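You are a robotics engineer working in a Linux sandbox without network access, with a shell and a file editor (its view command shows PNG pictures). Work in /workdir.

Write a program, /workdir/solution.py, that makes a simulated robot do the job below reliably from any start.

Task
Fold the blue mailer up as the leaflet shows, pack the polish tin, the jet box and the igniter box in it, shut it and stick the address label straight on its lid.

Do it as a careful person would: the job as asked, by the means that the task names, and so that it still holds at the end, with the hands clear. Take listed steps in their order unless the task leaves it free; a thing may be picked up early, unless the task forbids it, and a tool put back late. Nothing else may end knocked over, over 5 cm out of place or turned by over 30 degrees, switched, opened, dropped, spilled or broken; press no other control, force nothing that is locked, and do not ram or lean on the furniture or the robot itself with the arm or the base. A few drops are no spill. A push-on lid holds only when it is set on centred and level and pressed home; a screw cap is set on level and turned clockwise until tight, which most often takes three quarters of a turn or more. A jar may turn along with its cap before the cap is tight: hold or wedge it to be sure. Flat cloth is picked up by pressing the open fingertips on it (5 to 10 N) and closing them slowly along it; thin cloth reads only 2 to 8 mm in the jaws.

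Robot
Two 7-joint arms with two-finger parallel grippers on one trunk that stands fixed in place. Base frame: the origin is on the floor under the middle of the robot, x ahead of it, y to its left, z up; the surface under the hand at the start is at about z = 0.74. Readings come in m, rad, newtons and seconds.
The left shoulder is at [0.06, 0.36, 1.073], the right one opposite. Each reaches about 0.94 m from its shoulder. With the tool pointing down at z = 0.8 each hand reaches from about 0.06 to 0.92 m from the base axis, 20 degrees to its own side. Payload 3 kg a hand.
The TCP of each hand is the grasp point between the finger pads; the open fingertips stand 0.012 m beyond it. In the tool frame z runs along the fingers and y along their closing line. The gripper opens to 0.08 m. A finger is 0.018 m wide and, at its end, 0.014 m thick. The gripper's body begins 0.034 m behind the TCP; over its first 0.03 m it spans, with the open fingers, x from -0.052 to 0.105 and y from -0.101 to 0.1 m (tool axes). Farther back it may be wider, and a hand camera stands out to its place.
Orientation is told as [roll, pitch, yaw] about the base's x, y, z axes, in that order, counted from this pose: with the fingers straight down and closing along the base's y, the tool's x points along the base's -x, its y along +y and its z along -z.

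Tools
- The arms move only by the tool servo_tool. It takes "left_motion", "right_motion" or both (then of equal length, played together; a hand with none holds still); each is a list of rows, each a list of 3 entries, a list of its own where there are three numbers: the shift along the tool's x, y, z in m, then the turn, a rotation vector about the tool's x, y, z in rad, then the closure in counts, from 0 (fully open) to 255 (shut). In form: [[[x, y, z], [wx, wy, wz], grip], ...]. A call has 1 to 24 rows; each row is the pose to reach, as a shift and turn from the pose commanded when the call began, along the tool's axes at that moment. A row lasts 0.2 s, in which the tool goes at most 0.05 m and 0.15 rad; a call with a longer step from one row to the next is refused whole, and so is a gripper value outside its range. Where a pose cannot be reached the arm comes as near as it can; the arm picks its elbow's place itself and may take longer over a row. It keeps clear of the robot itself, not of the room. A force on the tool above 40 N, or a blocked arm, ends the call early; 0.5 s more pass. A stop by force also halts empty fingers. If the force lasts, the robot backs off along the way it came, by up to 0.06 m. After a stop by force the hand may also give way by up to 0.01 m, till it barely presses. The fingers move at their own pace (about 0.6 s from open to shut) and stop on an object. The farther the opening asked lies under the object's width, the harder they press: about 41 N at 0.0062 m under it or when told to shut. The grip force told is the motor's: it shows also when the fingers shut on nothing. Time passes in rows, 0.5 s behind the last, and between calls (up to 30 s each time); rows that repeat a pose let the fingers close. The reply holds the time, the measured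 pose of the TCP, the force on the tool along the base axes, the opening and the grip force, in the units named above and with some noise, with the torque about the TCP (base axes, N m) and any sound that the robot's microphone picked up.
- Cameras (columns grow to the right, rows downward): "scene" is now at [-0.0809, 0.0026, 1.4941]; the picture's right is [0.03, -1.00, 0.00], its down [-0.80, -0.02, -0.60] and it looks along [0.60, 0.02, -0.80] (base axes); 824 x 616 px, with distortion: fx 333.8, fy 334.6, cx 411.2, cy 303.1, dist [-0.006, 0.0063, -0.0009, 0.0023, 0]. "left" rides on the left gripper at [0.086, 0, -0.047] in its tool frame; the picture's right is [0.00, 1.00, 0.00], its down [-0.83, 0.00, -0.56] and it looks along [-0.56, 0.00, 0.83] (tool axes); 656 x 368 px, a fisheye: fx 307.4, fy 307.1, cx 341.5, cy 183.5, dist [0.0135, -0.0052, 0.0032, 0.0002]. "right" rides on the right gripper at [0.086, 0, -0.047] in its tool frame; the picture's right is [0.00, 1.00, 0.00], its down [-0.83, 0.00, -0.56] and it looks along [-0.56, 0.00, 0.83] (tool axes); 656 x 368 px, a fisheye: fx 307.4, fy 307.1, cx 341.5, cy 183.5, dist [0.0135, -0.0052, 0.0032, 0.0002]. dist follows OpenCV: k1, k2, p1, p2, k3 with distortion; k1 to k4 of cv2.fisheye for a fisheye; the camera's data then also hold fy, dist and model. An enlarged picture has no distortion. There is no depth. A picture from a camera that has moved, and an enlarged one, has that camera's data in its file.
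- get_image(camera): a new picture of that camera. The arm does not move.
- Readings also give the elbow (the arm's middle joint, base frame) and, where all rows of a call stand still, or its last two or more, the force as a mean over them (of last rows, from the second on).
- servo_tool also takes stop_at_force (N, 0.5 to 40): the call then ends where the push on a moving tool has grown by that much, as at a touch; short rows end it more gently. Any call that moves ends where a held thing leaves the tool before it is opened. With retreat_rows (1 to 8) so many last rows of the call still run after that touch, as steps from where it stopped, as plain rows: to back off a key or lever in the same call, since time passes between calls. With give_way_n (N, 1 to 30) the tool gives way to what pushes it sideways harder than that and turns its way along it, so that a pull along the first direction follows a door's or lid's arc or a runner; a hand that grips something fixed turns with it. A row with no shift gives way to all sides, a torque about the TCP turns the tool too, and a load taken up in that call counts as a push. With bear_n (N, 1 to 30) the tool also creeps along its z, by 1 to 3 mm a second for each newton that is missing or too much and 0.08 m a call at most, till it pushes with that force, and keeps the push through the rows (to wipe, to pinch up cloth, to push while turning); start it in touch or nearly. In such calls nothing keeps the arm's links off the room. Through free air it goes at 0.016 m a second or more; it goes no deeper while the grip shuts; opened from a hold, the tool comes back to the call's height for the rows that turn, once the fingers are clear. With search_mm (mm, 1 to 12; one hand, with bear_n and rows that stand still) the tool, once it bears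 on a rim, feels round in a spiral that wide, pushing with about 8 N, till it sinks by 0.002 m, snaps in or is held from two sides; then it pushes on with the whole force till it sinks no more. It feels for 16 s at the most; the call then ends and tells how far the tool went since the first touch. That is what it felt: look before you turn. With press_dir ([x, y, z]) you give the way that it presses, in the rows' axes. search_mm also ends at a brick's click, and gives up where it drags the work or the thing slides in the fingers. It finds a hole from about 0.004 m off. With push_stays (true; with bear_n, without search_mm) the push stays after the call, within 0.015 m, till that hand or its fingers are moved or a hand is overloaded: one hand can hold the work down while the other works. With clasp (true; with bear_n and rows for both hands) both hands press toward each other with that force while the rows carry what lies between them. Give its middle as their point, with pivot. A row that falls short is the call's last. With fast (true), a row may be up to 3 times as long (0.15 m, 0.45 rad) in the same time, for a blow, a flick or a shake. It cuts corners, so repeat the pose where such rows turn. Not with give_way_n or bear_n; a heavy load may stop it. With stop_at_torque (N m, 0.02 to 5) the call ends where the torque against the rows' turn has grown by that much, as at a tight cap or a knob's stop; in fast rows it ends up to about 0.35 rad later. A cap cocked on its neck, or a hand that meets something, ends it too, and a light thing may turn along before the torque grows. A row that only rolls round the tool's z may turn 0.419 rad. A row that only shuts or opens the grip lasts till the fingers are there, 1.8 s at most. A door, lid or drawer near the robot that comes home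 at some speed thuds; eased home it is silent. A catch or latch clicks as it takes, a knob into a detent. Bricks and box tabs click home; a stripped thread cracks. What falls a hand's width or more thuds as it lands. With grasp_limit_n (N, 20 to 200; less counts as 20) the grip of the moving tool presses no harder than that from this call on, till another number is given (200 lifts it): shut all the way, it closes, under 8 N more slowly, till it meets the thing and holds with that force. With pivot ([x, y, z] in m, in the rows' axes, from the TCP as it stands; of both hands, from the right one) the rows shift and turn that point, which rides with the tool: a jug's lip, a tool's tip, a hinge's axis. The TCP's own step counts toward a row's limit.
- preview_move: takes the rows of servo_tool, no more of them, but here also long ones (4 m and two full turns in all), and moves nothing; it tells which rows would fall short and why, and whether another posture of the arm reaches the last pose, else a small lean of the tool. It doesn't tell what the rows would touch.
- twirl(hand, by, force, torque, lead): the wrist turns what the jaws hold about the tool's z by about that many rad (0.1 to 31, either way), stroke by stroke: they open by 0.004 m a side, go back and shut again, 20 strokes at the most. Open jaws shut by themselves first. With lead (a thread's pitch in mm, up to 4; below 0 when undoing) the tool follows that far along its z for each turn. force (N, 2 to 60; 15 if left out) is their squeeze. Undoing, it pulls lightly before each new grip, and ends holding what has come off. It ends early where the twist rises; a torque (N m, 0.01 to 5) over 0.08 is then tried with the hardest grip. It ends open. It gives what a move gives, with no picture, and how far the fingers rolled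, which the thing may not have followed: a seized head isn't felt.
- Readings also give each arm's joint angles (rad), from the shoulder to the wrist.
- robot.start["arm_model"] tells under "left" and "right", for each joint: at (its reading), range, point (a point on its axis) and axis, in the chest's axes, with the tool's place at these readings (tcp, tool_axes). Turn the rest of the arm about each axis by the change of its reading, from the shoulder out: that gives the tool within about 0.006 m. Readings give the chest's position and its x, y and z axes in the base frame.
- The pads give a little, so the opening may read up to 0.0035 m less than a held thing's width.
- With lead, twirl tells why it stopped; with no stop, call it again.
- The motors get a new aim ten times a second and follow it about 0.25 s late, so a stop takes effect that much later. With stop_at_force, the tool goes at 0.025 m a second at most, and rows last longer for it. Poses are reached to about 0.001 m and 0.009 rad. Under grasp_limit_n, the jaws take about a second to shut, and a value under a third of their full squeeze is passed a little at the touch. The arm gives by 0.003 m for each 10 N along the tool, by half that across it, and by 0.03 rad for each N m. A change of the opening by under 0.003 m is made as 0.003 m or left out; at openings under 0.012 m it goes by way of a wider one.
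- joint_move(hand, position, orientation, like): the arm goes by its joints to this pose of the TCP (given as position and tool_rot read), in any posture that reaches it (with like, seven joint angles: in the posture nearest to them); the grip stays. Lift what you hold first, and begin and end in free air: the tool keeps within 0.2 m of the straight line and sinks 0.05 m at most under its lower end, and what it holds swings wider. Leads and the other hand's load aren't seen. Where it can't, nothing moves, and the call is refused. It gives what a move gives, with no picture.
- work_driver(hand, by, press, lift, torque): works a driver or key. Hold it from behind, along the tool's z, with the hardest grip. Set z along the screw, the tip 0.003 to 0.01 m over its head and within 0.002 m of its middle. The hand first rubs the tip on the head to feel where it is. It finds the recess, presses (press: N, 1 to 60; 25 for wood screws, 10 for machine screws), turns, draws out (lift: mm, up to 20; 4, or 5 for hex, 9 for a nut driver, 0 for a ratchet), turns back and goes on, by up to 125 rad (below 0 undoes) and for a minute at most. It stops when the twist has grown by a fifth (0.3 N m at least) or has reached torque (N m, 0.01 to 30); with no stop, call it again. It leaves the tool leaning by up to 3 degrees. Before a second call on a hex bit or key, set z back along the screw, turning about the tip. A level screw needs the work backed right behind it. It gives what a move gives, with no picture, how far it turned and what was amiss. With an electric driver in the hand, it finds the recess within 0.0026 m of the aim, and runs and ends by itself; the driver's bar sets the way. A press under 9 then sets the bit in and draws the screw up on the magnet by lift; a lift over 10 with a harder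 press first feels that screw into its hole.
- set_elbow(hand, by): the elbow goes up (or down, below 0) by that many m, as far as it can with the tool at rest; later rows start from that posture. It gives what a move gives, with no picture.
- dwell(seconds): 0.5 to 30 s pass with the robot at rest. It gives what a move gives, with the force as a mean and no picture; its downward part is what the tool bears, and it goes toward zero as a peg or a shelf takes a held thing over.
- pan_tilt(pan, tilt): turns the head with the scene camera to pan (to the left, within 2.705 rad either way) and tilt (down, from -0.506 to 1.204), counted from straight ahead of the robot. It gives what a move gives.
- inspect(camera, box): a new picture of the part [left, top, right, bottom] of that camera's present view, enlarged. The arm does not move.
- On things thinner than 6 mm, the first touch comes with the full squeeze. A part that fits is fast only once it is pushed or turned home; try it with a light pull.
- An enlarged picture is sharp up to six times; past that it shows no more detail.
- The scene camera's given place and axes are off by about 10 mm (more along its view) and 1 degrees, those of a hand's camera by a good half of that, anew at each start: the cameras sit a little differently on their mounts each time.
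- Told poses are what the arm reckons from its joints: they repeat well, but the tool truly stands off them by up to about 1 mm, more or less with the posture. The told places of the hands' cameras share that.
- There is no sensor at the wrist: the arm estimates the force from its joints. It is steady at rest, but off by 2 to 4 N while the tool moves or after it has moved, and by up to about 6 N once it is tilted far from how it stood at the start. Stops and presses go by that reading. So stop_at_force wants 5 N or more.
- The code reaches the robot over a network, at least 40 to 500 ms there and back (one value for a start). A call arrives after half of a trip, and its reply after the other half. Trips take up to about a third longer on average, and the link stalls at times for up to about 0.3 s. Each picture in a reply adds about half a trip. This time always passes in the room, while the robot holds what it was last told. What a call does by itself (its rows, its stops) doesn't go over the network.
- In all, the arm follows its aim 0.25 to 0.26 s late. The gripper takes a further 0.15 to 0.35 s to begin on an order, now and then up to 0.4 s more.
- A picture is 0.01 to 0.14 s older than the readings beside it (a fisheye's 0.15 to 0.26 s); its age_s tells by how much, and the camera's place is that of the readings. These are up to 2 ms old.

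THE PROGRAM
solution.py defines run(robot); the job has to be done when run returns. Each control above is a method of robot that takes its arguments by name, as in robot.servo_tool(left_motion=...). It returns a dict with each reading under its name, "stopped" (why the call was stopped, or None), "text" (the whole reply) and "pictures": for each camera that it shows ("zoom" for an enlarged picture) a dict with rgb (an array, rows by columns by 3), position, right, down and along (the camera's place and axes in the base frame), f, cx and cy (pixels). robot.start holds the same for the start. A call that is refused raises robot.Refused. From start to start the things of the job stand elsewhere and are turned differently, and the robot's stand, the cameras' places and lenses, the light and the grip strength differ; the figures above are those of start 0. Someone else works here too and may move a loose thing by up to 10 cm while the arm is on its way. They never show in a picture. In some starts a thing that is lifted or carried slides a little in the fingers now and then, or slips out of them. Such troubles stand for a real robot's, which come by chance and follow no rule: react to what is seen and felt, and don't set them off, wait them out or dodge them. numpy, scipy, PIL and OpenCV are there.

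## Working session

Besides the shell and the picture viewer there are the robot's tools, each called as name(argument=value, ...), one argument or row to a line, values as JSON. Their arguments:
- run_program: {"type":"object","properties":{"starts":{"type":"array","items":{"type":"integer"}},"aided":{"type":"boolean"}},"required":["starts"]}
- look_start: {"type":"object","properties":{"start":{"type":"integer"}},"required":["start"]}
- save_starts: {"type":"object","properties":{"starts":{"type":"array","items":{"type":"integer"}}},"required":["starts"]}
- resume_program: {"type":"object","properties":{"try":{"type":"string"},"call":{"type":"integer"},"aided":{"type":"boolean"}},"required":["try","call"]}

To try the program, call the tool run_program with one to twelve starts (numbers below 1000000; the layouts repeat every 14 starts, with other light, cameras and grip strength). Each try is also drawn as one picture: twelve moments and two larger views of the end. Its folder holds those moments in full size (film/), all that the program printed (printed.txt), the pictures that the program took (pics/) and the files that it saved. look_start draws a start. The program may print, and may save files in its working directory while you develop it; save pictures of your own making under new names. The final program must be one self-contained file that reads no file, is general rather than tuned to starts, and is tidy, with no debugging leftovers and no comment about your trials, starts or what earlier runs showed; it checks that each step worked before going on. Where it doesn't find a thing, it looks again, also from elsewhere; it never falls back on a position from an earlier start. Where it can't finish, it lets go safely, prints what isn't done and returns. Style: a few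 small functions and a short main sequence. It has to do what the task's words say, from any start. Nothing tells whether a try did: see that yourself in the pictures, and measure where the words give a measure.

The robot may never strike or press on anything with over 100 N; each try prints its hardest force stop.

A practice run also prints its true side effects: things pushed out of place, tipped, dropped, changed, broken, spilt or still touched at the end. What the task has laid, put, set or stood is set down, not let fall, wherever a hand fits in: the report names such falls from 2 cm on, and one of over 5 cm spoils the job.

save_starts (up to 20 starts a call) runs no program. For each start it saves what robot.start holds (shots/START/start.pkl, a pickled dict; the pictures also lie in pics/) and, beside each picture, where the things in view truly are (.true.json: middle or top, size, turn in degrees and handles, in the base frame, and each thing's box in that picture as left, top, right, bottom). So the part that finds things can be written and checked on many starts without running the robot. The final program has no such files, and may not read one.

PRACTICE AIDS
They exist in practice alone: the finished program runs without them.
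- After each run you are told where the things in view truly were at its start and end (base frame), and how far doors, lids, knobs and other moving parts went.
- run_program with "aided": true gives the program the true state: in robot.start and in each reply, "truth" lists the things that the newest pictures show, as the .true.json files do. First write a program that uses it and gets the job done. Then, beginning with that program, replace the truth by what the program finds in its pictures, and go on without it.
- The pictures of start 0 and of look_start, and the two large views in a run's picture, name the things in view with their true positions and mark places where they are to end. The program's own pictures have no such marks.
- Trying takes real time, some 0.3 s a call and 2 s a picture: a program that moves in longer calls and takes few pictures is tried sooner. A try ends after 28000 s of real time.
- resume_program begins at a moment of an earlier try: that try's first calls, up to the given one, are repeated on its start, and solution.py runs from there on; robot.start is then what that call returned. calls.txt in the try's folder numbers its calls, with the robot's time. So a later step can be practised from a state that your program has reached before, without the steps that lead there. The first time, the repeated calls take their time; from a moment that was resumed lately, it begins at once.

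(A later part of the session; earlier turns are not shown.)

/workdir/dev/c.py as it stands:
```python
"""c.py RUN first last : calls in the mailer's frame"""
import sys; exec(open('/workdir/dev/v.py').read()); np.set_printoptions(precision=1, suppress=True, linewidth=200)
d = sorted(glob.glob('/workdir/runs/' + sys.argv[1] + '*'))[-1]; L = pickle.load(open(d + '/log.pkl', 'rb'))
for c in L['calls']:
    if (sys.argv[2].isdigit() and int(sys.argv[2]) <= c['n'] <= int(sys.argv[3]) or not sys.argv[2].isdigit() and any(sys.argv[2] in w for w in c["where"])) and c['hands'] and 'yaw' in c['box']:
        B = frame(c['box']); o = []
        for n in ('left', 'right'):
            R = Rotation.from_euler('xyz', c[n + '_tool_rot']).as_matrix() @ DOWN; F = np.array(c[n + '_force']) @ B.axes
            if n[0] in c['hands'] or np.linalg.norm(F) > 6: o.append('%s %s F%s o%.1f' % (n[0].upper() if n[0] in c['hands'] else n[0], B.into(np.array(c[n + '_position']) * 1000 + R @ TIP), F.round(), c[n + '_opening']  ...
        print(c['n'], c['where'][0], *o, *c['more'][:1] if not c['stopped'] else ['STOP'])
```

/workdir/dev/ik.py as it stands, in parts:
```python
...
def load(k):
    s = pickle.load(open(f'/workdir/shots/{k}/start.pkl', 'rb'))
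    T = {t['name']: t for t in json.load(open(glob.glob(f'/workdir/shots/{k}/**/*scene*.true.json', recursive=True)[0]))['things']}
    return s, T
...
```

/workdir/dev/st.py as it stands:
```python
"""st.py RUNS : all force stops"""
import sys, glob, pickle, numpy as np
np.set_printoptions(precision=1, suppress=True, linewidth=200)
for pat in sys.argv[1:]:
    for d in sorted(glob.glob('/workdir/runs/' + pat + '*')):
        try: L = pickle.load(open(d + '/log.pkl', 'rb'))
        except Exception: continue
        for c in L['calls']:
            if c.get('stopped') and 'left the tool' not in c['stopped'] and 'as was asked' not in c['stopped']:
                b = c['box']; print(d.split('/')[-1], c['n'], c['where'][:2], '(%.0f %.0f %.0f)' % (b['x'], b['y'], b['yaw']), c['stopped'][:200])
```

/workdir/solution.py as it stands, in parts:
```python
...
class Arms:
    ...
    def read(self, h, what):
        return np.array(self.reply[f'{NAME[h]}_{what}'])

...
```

```bash
cd /workdir; python3 - <<'EOF'
import glob, cv2, numpy as np, os
tiles=[]
for d in sorted(glob.glob('runs/149_*')+glob.glob('runs/150_*'), key=lambda d:int(d.split('start')[1])):
    f=sorted(glob.glob(d+'/pics/*_right.png'), key=lambda f:int(os.path.basename(f).split('_')[0]))[-1]
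    im=cv2.resize(cv2.imread(f),(400,224)); cv2.putText(im,d.split('start')[1],(40,25),0,.8,(0,0,255),2); tiles.append(im)
cv2.imwrite('ends_a.png', np.vstack([np.hstack(tiles[i:i+3]) for i in range(0,12,3)]))
EOF
grep -n -i "open(\|pickle\|truth\|aided\|start [0-9]\|trial\|debug\|print(" solution.py; grep -n "#" solution.py | grep -v -- "-----"
```

```text
1190:            print('Trouble:', trouble)
1199:            print('Not done:', ', '.join(text for text, *_ in STEPS[i:]))
1201:    print('The mailer is folded, packed, shut and labelled.')
321:# half length, half width, about how high the top is over the table, and the least score of a true sighting
325:# an item's place across the mailer, the roll of the hand that puts it there, and a colour that it shows from any side
328:# The room (u from, u to, v from, v to) that the mailer and the hands need while it is open, half folded, packed and shut.
```

View /workdir/ends_a.png

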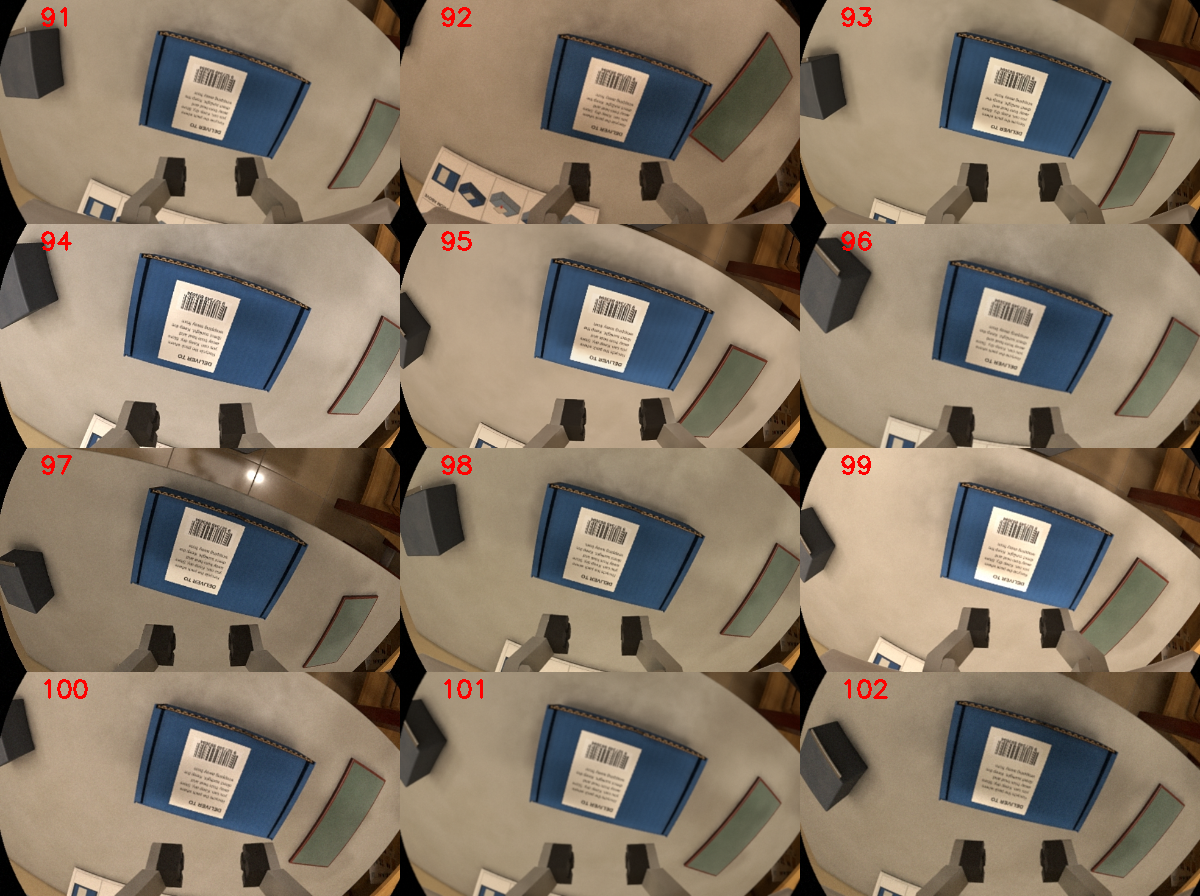

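run_program(
  starts=[103,104],
)

```text
start 103: the program ran to its end; ended at 841 s after 433 calls; force stops 1, the hardest at 40 N; side effects: none; picture: runs/151_start103/film.png
truly, at the start (base frame, m): blue mailer middle [0.423, 0.025, 0.741], turned -96.0 degrees; polish tin middle [0.56, 0.352, 0.757], turned -97.0 degrees; blue mailer inside top [0.427, 0.024, 0.743], turned -96.0 degrees; jet box middle [0.377, 0.367, 0.757], turned 27.0 degrees; igniter box middle [0.481, 0.362, 0.757], turned -101.0 degrees; address label middle [0.507, -0.302, 0.815], turned -103.0 degrees; blue mailer right outer wall middle [0.408, -0.105, 0.741], turned to 0.0 degrees (shut 90.0, open 0.0); blue mailer right wall top middle [0.404, -0.139, 0.741], turned to 0.0 degrees (shut 90.0, open 0.0); blue mailer right front ear middle [0.318, -0.087, 0.741], turned to -0.0 degrees (shut 90.0, open 0.0); blue mailer right back ear middle [0.5, -0.107, 0.741], turned to 0.0 degrees (shut 90.0, open 0.0); blue mailer right inner wall middle [0.4, -0.173, 0.741], turned to 0.0 degrees (shut 90.0, open 0.0); blue mailer front wall middle [0.331, 0.035, 0.741], turned to 0.0 degrees (shut 90.0, open 0.0); blue mailer back wall middle [0.515, 0.014, 0.741], turned to -0.0 degrees (shut 90.0, open 0.0); blue mailer right lid wing middle [0.595, -0.106, 0.741], turned to 0.0 degrees (shut 90.0, open 0.0); spares board middle [0.489, 0.361, 0.744], turned -97.0 degrees; blue mailer lid middle [0.606, 0.004, 0.741], turned to -0.0 degrees (shut 90.0, open 0.0)
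truly, at the end (base frame, m): blue mailer middle [0.493, 0.001, 0.741], turned -87.0 degrees; polish tin middle [0.491, 0.042, 0.751], turned -65.0 degrees; blue mailer inside top [0.497, 0.001, 0.743], turned -87.0 degrees; jet box middle [0.494, -0.047, 0.751], turned 4.0 degrees; igniter box middle [0.491, -0.006, 0.751], turned 4.0 degrees; address label middle [0.495, -0.019, 0.804], turned -87.0 degrees; label feeder middle [0.542, -0.31, 0.777], turned -103.0 degrees; spares board middle [0.489, 0.361, 0.744], turned -97.0 degrees; blue mailer left wall top middle [0.487, 0.096, 0.805], turned to 87.6 degrees (shut 90.0, open 0.0); blue mailer right wall top middle [0.498, -0.094, 0.805], turned to 89.5 degrees (shut 90.0, open 0.0); blue mailer left outer wall middle [0.487, 0.1, 0.773], turned to 89.6 degrees (shut 90.0, open 0.0); blue mailer right front ear middle [0.464, -0.096, 0.772], turned to 89.5 degrees (shut 90.0, open 0.0); blue mailer right outer wall middle [0.499, -0.097, 0.773], turned to 89.6 degrees (shut 90.0, open 0.0); blue mailer left front ear middle [0.453, 0.094, 0.772], turned to 89.5 degrees (shut 90.0, open 0.0); blue mailer left inner wall middle [0.487, 0.092, 0.774], turned to 91.7 degrees (shut 90.0, open 0.0); blue mailer left lid wing middle [0.489, 0.086, 0.779], turned to 95.2 degrees (shut 90.0, open 0.0)
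truly, parts that move: blue mailer right outer wall turns from 90 (shut) to 0 (open) degrees: 0 at the start, -0.1 to 90.4 on the way, 89.6 at the end; blue mailer right wall top turns from 90 (shut) to 0 (open) degrees: 0 at the start, -0.9 to 99.3 on the way, 89.5 at the end; blue mailer right front ear turns from 90 (shut) to 0 (open) degrees: -0 at the start, -38.4 to 168.9 on the way, 89.5 at the end; blue mailer right back ear turns from 90 (shut) to 0 (open) degrees: 0 at the start, -0.3 to 171.2 on the way, 89.6 at the end; blue mailer right inner wall turns from 90 (shut) to 0 (open) degrees: 0 at the start, 0 to 109.7 on the way, 89.8 at the end; blue mailer front wall turns from 90 (shut) to 0 (open) degrees: 0 at the start, 0 to 151.4 on the way, 89.4 at the end; blue mailer back wall turns from 90 (shut) to 0 (open) degrees: -0 at the start, -0 to 91.2 on the way, 90.7 at the end; blue mailer right lid wing turns from 90 (shut) to 0 (open) degrees: 0 at the start, 0 to 172 on the way, 103.1 at the end
Trouble: stopped in row 13 (left hand): the force on the tool passed its limit at 40 N (the readings are from after the stop); the commanded pose is now the measured one
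The mailer is folded, packed, shut and labelled.

start 104: the program ran to its end; ended at 923 s after 391 calls; force stops 0; side effects: none; picture: runs/151_start104/film.png
truly, at the start (base frame, m): blue mailer middle [0.565, 0.017, 0.741], turned -89.0 degrees; polish tin middle [0.521, 0.289, 0.748], turned -174.0 degrees; blue mailer inside top [0.569, 0.017, 0.743], turned -89.0 degrees; jet box middle [0.571, 0.414, 0.757], turned 56.0 degrees; igniter box middle [0.651, 0.38, 0.757], turned -105.0 degrees; address label middle [0.644, -0.388, 0.815], turned -70.0 degrees; blue mailer right outer wall middle [0.567, -0.113, 0.741], turned to 0.0 degrees (shut 90.0, open 0.0); blue mailer right wall top middle [0.567, -0.148, 0.741], turned to 0.0 degrees (shut 90.0, open 0.0); blue mailer left inner wall middle [0.563, 0.216, 0.741], turned to 0.0 degrees (shut 90.0, open 0.0); blue mailer right inner wall middle [0.568, -0.183, 0.741], turned to 0.0 degrees (shut 90.0, open 0.0); blue mailer right back ear middle [0.659, -0.105, 0.741], turned to 0.0 degrees (shut 90.0, open 0.0); blue mailer left wall top middle [0.563, 0.181, 0.741], turned to 0.0 degrees (shut 90.0, open 0.0); blue mailer right front ear middle [0.475, -0.107, 0.741], turned to -0.0 degrees (shut 90.0, open 0.0); blue mailer left front ear middle [0.472, 0.138, 0.741], turned to -0.0 degrees (shut 90.0, open 0.0); blue mailer left outer wall middle [0.564, 0.147, 0.741], turned to 0.0 degrees (shut 90.0, open 0.0); blue mailer back wall middle [0.659, 0.018, 0.741], turned to -0.0 degrees (shut 90.0, open 0.0)
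truly, at the end (base frame, m): blue mailer middle [0.506, 0.003, 0.741], turned -90.0 degrees; polish tin middle [0.506, 0.047, 0.751], turned -145.0 degrees; blue mailer inside top [0.51, 0.003, 0.743], turned -90.0 degrees; jet box middle [0.503, -0.047, 0.751], turned 180.0 degrees; igniter box middle [0.502, -0.003, 0.751], turned 0.0 degrees; address label middle [0.506, -0.018, 0.804], turned -89.0 degrees; label feeder middle [0.677, -0.376, 0.777], turned -70.0 degrees; spares board middle [0.658, 0.376, 0.744], turned -100.0 degrees; blue mailer left wall top middle [0.506, 0.098, 0.805], turned to 87.5 degrees (shut 90.0, open 0.0); blue mailer right wall top middle [0.506, -0.093, 0.805], turned to 89.3 degrees (shut 90.0, open 0.0); blue mailer left outer wall middle [0.506, 0.101, 0.773], turned to 89.6 degrees (shut 90.0, open 0.0); blue mailer left front ear middle [0.472, 0.098, 0.772], turned to 89.5 degrees (shut 90.0, open 0.0); blue mailer right front ear middle [0.472, -0.093, 0.772], turned to 89.5 degrees (shut 90.0, open 0.0); blue mailer right outer wall middle [0.506, -0.096, 0.773], turned to 89.6 degrees (shut 90.0, open 0.0); blue mailer left inner wall middle [0.506, 0.094, 0.774], turned to 91.8 degrees (shut 90.0, open 0.0); blue mailer left lid wing middle [0.507, 0.086, 0.779], turned to 97.9 degrees (shut 90.0, open 0.0)
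truly, parts that move: blue mailer right outer wall turns from 90 (shut) to 0 (open) degrees: 0 at the start, -0.1 to 90.3 on the way, 89.6 at the end; blue mailer right wall top turns from 90 (shut) to 0 (open) degrees: 0 at the start, -1 to 98 on the way, 89.3 at the end; blue mailer left inner wall turns from 90 (shut) to 0 (open) degrees: 0 at the start, 0 to 110.7 on the way, 91.8 at the end; blue mailer right inner wall turns from 90 (shut) to 0 (open) degrees: 0 at the start, 0 to 101 on the way, 90.1 at the end; blue mailer right back ear turns from 90 (shut) to 0 (open) degrees: 0 at the start, -0.3 to 171.4 on the way, 89.6 at the end; blue mailer left wall top turns from 90 (shut) to 0 (open) degrees: 0 at the start, -0.4 to 95.3 on the way, 87.5 at the end; blue mailer right front ear turns from 90 (shut) to 0 (open) degrees: -0 at the start, -26.1 to 169.4 on the way, 89.5 at the end; blue mailer left front ear turns from 90 (shut) to 0 (open) degrees: -0 at the start, -26.1 to 169.2 on the way, 89.5 at the end
The mailer is folded, packed, shut and labelled.
```

```bash
cd /workdir; cp solution.py final_ctx16c.py; sed -n 18,42p runs/151_start103/calls.txt | awk '{printf "%s %s %s | ", $1,$2,$4}'; echo; sed -n 18,42p runs/147_start89/calls.txt | awk '{printf "%s %s %s | ", $1,$2,$4}'; echo; python3 dev/st.py 12 13 | grep -i "raise_front\|hold" | cut -c1-170; ./build upto=1
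```

```text
18 26.1 get_image | 19 29.6 servo_tool | 20 31.7 inspect | 21 35.2 servo_tool | 22 35.3 inspect | 23 37.7 servo_tool | 24 40.1 servo_tool | 25 42.3 servo_tool | 26 45.9 servo_tool | 27 46.7 servo_tool | 28 47.5 servo_tool | 29 49.7 servo_tool | 30 50.9 servo_tool | 31 53.9 servo_tool | 32 54.7 servo_tool | 33 56.7 servo_tool | 34 59.0 servo_tool | 35 61.6 servo_tool | 36 63.6 servo_tool | 37 65.2 servo_tool | 38 68.0 servo_tool | 39 69.5 servo_tool | 40 69.6 inspect | 41 74.0 servo_tool | 42 74.1 inspect | 
18 28.3 inspect | 19 31.0 servo_tool | 20 31.1 inspect | 21 32.8 servo_tool | 22 35.1 servo_tool | 23 37.3 servo_tool | 24 41.0 servo_tool | 25 41.8 servo_tool | 26 42.6 servo_tool | 27 44.8 servo_tool | 28 46.0 servo_tool | 29 49.0 servo_tool | 30 49.8 servo_tool | 31 51.8 servo_tool | 32 53.3 servo_tool | 33 55.9 servo_tool | 34 57.9 servo_tool | 35 59.5 servo_tool | 36 62.2 servo_tool | 37 63.0 servo_tool | 38 63.1 inspect | 39 67.2 servo_tool | 40 67.3 inspect | 41 70.3 servo_tool | 42 70.4 inspect | 
121_start40 138 ['press:413', 'hold:576'] (206 190 -69) stopped in row 3 (left hand): the force on the tool passed its limit at 40 N (the readings are from after the stop
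123_start40 78 ['hold:574', 'hold_side:590'] (394 104 -10) stopped in row 6 (left hand): the force on the tool passed its limit at 40 N (the readings are from after the s
131_start56 28 ['raise_front:625'] (424 26 4) stopped in row 8 (right hand): the force on the tool passed its limit at 40 N (the readings are from after the stop); the co
131_start61 30 ['raise_front:630'] (423 24 -6) stopped in row 6 (right hand): the force on the tool passed its limit at 40 N (the readings are from after the stop); the c
131_start64 29 ['raise_front:628'] (366 -165 -1) stopped in row 14 (right hand): the force on the tool passed its limit at 40 N (the readings are from after the stop); th
131_start64 49 ['raise_front:625'] (368 -165 -1) stopped in row 8 (left hand): the force on the tool passed its limit at 40 N (the readings are from after the stop); the 
```

run_program(
  starts=[103],
  aided=true,
)

```text
start 103: the program ran to its end; ended at 66 s after 39 calls; force stops 0; side effects: none; picture: runs/152_start103/film.png
truly, at the start (base frame, m): blue mailer middle [0.423, 0.025, 0.741], turned -96.0 degrees; polish tin middle [0.56, 0.352, 0.757], turned -97.0 degrees; blue mailer inside top [0.427, 0.024, 0.743], turned -96.0 degrees; jet box middle [0.377, 0.367, 0.757], turned 27.0 degrees; igniter box middle [0.481, 0.362, 0.757], turned -101.0 degrees; address label middle [0.507, -0.302, 0.815], turned -103.0 degrees; blue mailer right outer wall middle [0.408, -0.105, 0.741], turned to 0.0 degrees (shut 90.0, open 0.0); blue mailer right wall top middle [0.404, -0.139, 0.741], turned to 0.0 degrees (shut 90.0, open 0.0); blue mailer right front ear middle [0.318, -0.087, 0.741], turned to -0.0 degrees (shut 90.0, open 0.0); blue mailer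 right back ear middle [0.5, -0.107, 0.741], turned to 0.0 degrees (shut 90.0, open 0.0); blue mailer right inner wall middle [0.4, -0.173, 0.741], turned to 0.0 degrees (shut 90.0, open 0.0); blue mailer front wall middle [0.331, 0.035, 0.741], turned to 0.0 degrees (shut 90.0, open 0.0); blue mailer back wall middle [0.515, 0.014, 0.741], turned to -0.0 degrees (shut 90.0, open 0.0); blue mailer right lid wing middle [0.595, -0.106, 0.741], turned to 0.0 degrees (shut 90.0, open 0.0); spares board middle [0.489, 0.361, 0.744], turned -97.0 degrees; blue mailer lid middle [0.606, 0.004, 0.741], turned to -0.0 degrees (shut 90.0, open 0.0)
truly, at the end (base frame, m): blue mailer middle [0.426, 0.024, 0.742], turned -95.0 degrees; polish tin middle [0.56, 0.352, 0.757], turned -97.0 degrees; blue mailer inside top [0.43, 0.023, 0.743], turned -95.0 degrees; jet box middle [0.377, 0.367, 0.757], turned 27.0 degrees; igniter box middle [0.481, 0.362, 0.757], turned -101.0 degrees; address label middle [0.507, -0.302, 0.815], turned -103.0 degrees; label feeder middle [0.542, -0.31, 0.777], turned -103.0 degrees; spares board middle [0.489, 0.361, 0.744], turned -97.0 degrees; blue mailer left inner wall middle [0.445, 0.222, 0.742], turned to -0.0 degrees (shut 90.0, open 0.0); blue mailer left wall top middle [0.442, 0.188, 0.742], turned to -0.0 degrees (shut 90.0, open 0.0); blue mailer right inner wall middle [0.407, -0.175, 0.742], turned to -0.0 degrees (shut 90.0, open 0.0); blue mailer left front ear middle [0.351, 0.154, 0.758], turned to 0.0 degrees (shut 90.0, open 0.0); blue mailer left outer wall middle [0.439, 0.153, 0.742], turned to 0.0 degrees (shut 90.0, open 0.0); blue mailer right wall top middle [0.411, -0.14, 0.742], turned to 0.0 degrees (shut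 90.0, open 0.0); blue mailer left back ear middle [0.529, 0.137, 0.742], turned to 0.1 degrees (shut 90.0, open 0.0); blue mailer right outer wall middle [0.414, -0.106, 0.742], turned to 0.0 degrees (shut 90.0, open 0.0)
truly, parts that move: blue mailer right outer wall turns from 90 (shut) to 0 (open) degrees: 0 at the start, 0 to 0 on the way, 0 at the end; blue mailer right wall top turns from 90 (shut) to 0 (open) degrees: 0 at the start, 0 to 0 on the way, 0 at the end; blue mailer right front ear turns from 90 (shut) to 0 (open) degrees: -0 at the start, -0 to -0 on the way, 0 at the end; blue mailer right back ear turns from 90 (shut) to 0 (open) degrees: 0 at the start, 0 to 0 on the way, 0 at the end; blue mailer right inner wall turns from 90 (shut) to 0 (open) degrees: 0 at the start, 0 to 0 on the way, -0 at the end; blue mailer front wall turns from 90 (shut) to 0 (open) degrees: 0 at the start, 0 to 70.7 on the way, 32.4 at the end; blue mailer back wall turns from 90 (shut) to 0 (open) degrees: -0 at the start, -0 to -0 on the way, -0 at the end; blue mailer right lid wing turns from 90 (shut) to 0 (open) degrees: 0 at the start, 0 to 0 on the way, 0 at the end

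 #0@0 (423 24 -6)  #1@20   FW32;The mailer is folded, packed, shut and labelled.
```

```bash
cd /workdir; cp final_ctx16c.py solution.py; python3 dev/c.py 152_start103 24 33; python3 - <<'EOF'
import glob, pickle, numpy as np
for d in sorted(glob.glob('runs/135_*')+glob.glob('runs/131_*')):
    try: L=pickle.load(open(d+'/log.pkl','rb'))
    except Exception: continue
    cs=[c for c in L['calls'] if c['where'] and c['where'][0].startswith('raise_front') and c['hands'] and len(list(c['rows'].values())[0])==14]
    for c in cs[:1]:
        o='left' if c['hands'][0]=='r' else 'right'; w='right' if o=='left' else 'left'
        print(d[5:], o, np.round(np.linalg.norm(c[o+'_force'])), np.round(c[o+'_force']), np.round(c[w+'_force']), end=' | ')
EOF
```

```text
24 hold:586 L [55.5 71.6  7.1] F[-3.  1. 10.] o79.9
25 press:415 L [55.5 71.6  7. ] F[-6.  2. 21.] o79.9
26 raise_front:623 l [55.5 71.6  7. ] F[-6.  2. 22.] o79.9 R [-146.2  -28.7   12.1] F[ 2. -1. -1.] o0.0
27 raise_front:624 l [55.7 71.5  7. ] F[-6.  2. 20.] o79.9 R [-145.4  -28.9    5.6] F[0. 1. 0.] o0.0
28 raise_front:627 l [55.7 71.5  7. ] F[-6.  2. 21.] o79.9 R [-144.9  -29.2    2.3] F[ 0.  1. -0.] o0.0
29 raise_front:628 l [55.7 71.5  7. ] F[-6.  2. 21.] o79.9 R [-145.4  -29.4    0.9] F[ 0. -2.  6.] o0.0
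30 raise_front:630 l [55.7 71.5  7. ] F[-6.  2. 22.] o79.9 R [-145.2  -29.4    2.4] F[ 1. -0.  1.] o0.0
31 raise_front:631 l [57.5 72.3  7.1] F[-2.  1. 20.] o79.9 R [-134.7  -31.1    2.4] F[-9. -3.  1.] o0.0
32 raise_front:633 l [57.5 72.3  7.1] F[-2.  1. 19.] o79.9 R [-134.8  -30.3    0.8] F[-12.  -5.  11.] o0.0
33 raise_front:635 l [58.4 72.   7. ] F[ 0.  1. 21.] o79.9 R [-92.3 -30.6  59.8] F[-6. -4.  4.] o0.0
131_start53 right 20.0 [-2. -1. 20.] [-10.   1.   2.] | 131_start54 left 19.0 [-2.  0. 19.] [-9. -5.  4.] | 131_start56 left 20.0 [ 0.  0. 20.] [-6. -5.  2.] | 131_start57 right 19.0 [-1. -1. 19.] [-11.   2.   1.] | 131_start58 right 20.0 [-1. -1. 20.] [-8.  2.  1.] | 131_start59 right 19.0 [-1. -0. 19.] [-10.   4.   3.] | 131_start60 left 20.0 [-2.  1. 20.] [-8. -1.  0.] | 131_start61 left 20.0 [ 1.  2. 20.] [-9. -0.  3.] | 131_start62 left 21.0 [-7.  1. 19.] [-1. -1.  0.] | 131_start63 left 20.0 [ 2.  2. 20.] [-10.  -4.   3.] | 131_start64 right 4.0 [2. 2. 4.] [-0. -0.  0.] | 131_start69 left 21.0 [-6.  1. 20.] [ 1.  1. -0.] | 135_start65 left 22.0 [-10.   3.  20.] [-0.  0.  1.] | 135_start66 left 21.0 [ 2. -1. 21.] [-11.  -3.   3.] | 135_start67 right 21.0 [-3. -0. 20.] [-10.   1.   4.] | 135_start68 left 19.0 [-3.  0. 19.] [-9. -1.  2.] | 135_start70 left 21.0 [ 2.  3. 20.] [-11.  -4.   3.] | 135_start71 right 20.0 [-3. -1. 19.] [-8.  2.  3.] | 135_start72 right 22.0 [-4. -1. 21.] [-9.  5.  2.] | 135_start73 right 19.0 [-0. -0. 19.] [-11.   7.   2.] | 135_start74 left 20.0 [-2.  1. 20.] [-7. -1.  2.] | 135_start75 left 20.0 [-0. -3. 20.] [-9. -1.  3.] | 135_start76 left 21.0 [-6.  1. 20.] [ 1. -0.  2.] | 135_start77 left 20.0 [-2.  0. 20.] [-11.  -3.   2.] | 
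```

```bash
cd /workdir; cmp solution.py runs/151_start104/solution.py && echo identical
```

```text
identical
```

run_program(
  starts=[105,106],
)

```text
start 105: the program ran to its end; ended at 885 s after 397 calls; force stops 0; side effects: none; picture: runs/153_start105/film.png
truly, at the start (base frame, m): blue mailer middle [0.442, 0.02, 0.741], turned -90.0 degrees; polish tin middle [0.58, 0.407, 0.757], turned -80.0 degrees; blue mailer inside top [0.446, 0.02, 0.743], turned -90.0 degrees; jet box middle [0.391, 0.415, 0.757], turned 53.0 degrees; igniter box middle [0.501, 0.394, 0.757], turned -84.0 degrees; address label middle [0.51, -0.362, 0.815], turned -75.0 degrees; blue mailer back wall middle [0.535, 0.02, 0.741], turned to -0.0 degrees (shut 90.0, open 0.0); blue mailer lid middle [0.626, 0.02, 0.741], turned to -0.0 degrees (shut 90.0, open 0.0); blue mailer right lid wing middle [0.627, -0.09, 0.741], turned to 0.0 degrees (shut 90.0, open 0.0); blue mailer right back ear middle [0.534, -0.102, 0.741], turned to 0.0 degrees (shut 90.0, open 0.0); blue mailer tuck flap middle [0.714, 0.02, 0.741], turned to -0.0 degrees (shut 90.0, open 0.0); spares board middle [0.509, 0.395, 0.744], turned -80.0 degrees; blue mailer right outer wall middle [0.442, -0.11, 0.741], turned to 0.0 degrees (shut 90.0, open 0.0); blue mailer left lid wing middle [0.627, 0.131, 0.741], turned to 0.0 degrees (shut 90.0, open 0.0); blue mailer right wall top middle [0.442, -0.145, 0.741], turned to 0.0 degrees (shut 90.0, open 0.0); blue mailer left back ear middle [0.534, 0.143, 0.741], turned to 0.0 degrees (shut 90.0, open 0.0)
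truly, at the end (base frame, m): blue mailer middle [0.5, -0.002, 0.741], turned -86.0 degrees; polish tin middle [0.498, 0.04, 0.751], turned -48.0 degrees; blue mailer inside top [0.504, -0.001, 0.743], turned -86.0 degrees; jet box middle [0.5, -0.048, 0.751], turned -176.0 degrees; igniter box middle [0.504, -0.006, 0.751], turned 4.0 degrees; address label middle [0.502, -0.021, 0.804], turned -86.0 degrees; label feeder middle [0.544, -0.353, 0.777], turned -75.0 degrees; spares board middle [0.509, 0.395, 0.744], turned -80.0 degrees; blue mailer left wall top middle [0.492, 0.093, 0.805], turned to 88.9 degrees (shut 90.0, open 0.0); blue mailer right wall top middle [0.507, -0.097, 0.805], turned to 90.1 degrees (shut 90.0, open 0.0); blue mailer right front ear middle [0.472, -0.099, 0.772], turned to 89.5 degrees (shut 90.0, open 0.0); blue mailer left outer wall middle [0.492, 0.097, 0.773], turned to 89.6 degrees (shut 90.0, open 0.0); blue mailer right outer wall middle [0.507, -0.1, 0.773], turned to 89.6 degrees (shut 90.0, open 0.0); blue mailer left front ear middle [0.458, 0.091, 0.772], turned to 89.5 degrees (shut 90.0, open 0.0); blue mailer left inner wall middle [0.493, 0.089, 0.774], turned to 90.5 degrees (shut 90.0, open 0.0); blue mailer right inner wall middle [0.506, -0.093, 0.773], turned to 89.3 degrees (shut 90.0, open 0.0)
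truly, parts that move: blue mailer back wall turns from 90 (shut) to 0 (open) degrees: -0 at the start, -0 to 91.2 on the way, 90.7 at the end; blue mailer lid turns from 90 (shut) to 0 (open) degrees: -0 at the start, -1 to 91.5 on the way, 91.5 at the end; blue mailer right lid wing turns from 90 (shut) to 0 (open) degrees: 0 at the start, 0 to 172 on the way, 103.2 at the end; blue mailer right back ear turns from 90 (shut) to 0 (open) degrees: 0 at the start, -0.3 to 171.9 on the way, 89.6 at the end; blue mailer tuck flap turns from 90 (shut) to 0 (open) degrees: -0 at the start, -1 to 115.6 on the way, 88.1 at the end; blue mailer right outer wall turns from 90 (shut) to 0 (open) degrees: 0 at the start, -0.3 to 90.4 on the way, 89.6 at the end; blue mailer left lid wing turns from 90 (shut) to 0 (open) degrees: 0 at the start, 0 to 172 on the way, 97.5 at the end; blue mailer right wall top turns from 90 (shut) to 0 (open) degrees: 0 at the start, -0.8 to 98.3 on the way, 90.1 at the end
The mailer is folded, packed, shut and labelled.

start 106: the program ran to its end; ended at 852 s after 397 calls; force stops 0; side effects: none; picture: runs/153_start106/film.png
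truly, at the start (base frame, m): blue mailer middle [0.366, -0.165, 0.741], turned -91.0 degrees; polish tin middle [0.499, 0.216, 0.757], turned -106.0 degrees; blue mailer inside top [0.37, -0.165, 0.743], turned -91.0 degrees; jet box middle [0.342, 0.302, 0.757], turned -25.0 degrees; igniter box middle [0.422, 0.239, 0.757], turned -110.0 degrees; address label middle [0.431, -0.508, 0.815], turned -104.0 degrees; spares board middle [0.429, 0.236, 0.744], turned -106.0 degrees; blue mailer right lid wing middle [0.55, -0.278, 0.741], turned to 0.0 degrees (shut 90.0, open 0.0); blue mailer right back ear middle [0.456, -0.289, 0.741], turned to 0.0 degrees (shut 90.0, open 0.0); label feeder middle [0.465, -0.517, 0.777], turned -104.0 degrees; blue mailer tuck flap middle [0.638, -0.169, 0.741], turned to -0.0 degrees (shut 90.0, open 0.0); blue mailer lid middle [0.55, -0.168, 0.741], turned to -0.0 degrees (shut 90.0, open 0.0); mailer leaflet middle [0.867, -0.156, 0.873], turned -93.0 degrees; blue mailer back wall middle [0.459, -0.166, 0.741], turned to -0.0 degrees (shut 90.0, open 0.0); blue mailer left lid wing middle [0.553, -0.057, 0.741], turned to 0.0 degrees (shut 90.0, open 0.0); blue mailer right wall top middle [0.364, -0.33, 0.741], turned to 0.0 degrees (shut 90.0, open 0.0)
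truly, at the end (base frame, m): blue mailer middle [0.495, 0.0, 0.741], turned -88.0 degrees; polish tin middle [0.494, 0.044, 0.751], turned -74.0 degrees; blue mailer inside top [0.499, 0.001, 0.743], turned -88.0 degrees; jet box middle [0.499, -0.048, 0.751], turned 4.0 degrees; igniter box middle [0.495, -0.005, 0.751], turned 2.0 degrees; address label middle [0.498, -0.02, 0.804], turned -88.0 degrees; label feeder middle [0.465, -0.517, 0.777], turned -104.0 degrees; spares board middle [0.429, 0.236, 0.744], turned -106.0 degrees; blue mailer left wall top middle [0.492, 0.096, 0.805], turned to 88.3 degrees (shut 90.0, open 0.0); blue mailer right wall top middle [0.499, -0.095, 0.805], turned to 89.5 degrees (shut 90.0, open 0.0); blue mailer left outer wall middle [0.492, 0.099, 0.773], turned to 89.6 degrees (shut 90.0, open 0.0); blue mailer right front ear middle [0.465, -0.096, 0.772], turned to 89.5 degrees (shut 90.0, open 0.0); blue mailer right outer wall middle [0.499, -0.098, 0.773], turned to 89.6 degrees (shut 90.0, open 0.0); blue mailer left front ear middle [0.458, 0.094, 0.772], turned to 89.5 degrees (shut 90.0, open 0.0); blue mailer left inner wall middle [0.492, 0.092, 0.774], turned to 91.1 degrees (shut 90.0, open 0.0); blue mailer right inner wall middle [0.499, -0.091, 0.774], turned to 89.9 degrees (shut 90.0, open 0.0)
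truly, parts that move: blue mailer right lid wing turns from 90 (shut) to 0 (open) degrees: 0 at the start, 0 to 172 on the way, 103.1 at the end; blue mailer right back ear turns from 90 (shut) to 0 (open) degrees: 0 at the start, -0.2 to 172 on the way, 89.6 at the end; blue mailer tuck flap turns from 90 (shut) to 0 (open) degrees: -0 at the start, -1.4 to 115.2 on the way, 88.1 at the end; blue mailer lid turns from 90 (shut) to 0 (open) degrees: -0 at the start, -0.4 to 91.5 on the way, 91.5 at the end; blue mailer back wall turns from 90 (shut) to 0 (open) degrees: -0 at the start, -0 to 91.2 on the way, 90.7 at the end; blue mailer left lid wing turns from 90 (shut) to 0 (open) degrees: 0 at the start, 0 to 172 on the way, 97.2 at the end; blue mailer right wall top turns from 90 (shut) to 0 (open) degrees: 0 at the start, -1 to 92.5 on the way, 89.5 at the end; blue mailer right inner wall turns from 90 (shut) to 0 (open) degrees: 0 at the start, 0 to 105 on the way, 89.9 at the end
The mailer is folded, packed, shut and labelled.
```

```bash
cd /workdir && cmp solution.py final_ctx16c.py && echo identical && python3 -c "import ast;ast.parse(open('solution.py').read());print('parses')" && wc -l solution.py && grep -nE "open\(|pickle|truth|imwrite|imread|np\.load|\.save\(" solution.py | head
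```

```text
identical
parses
1201 solution.py
```

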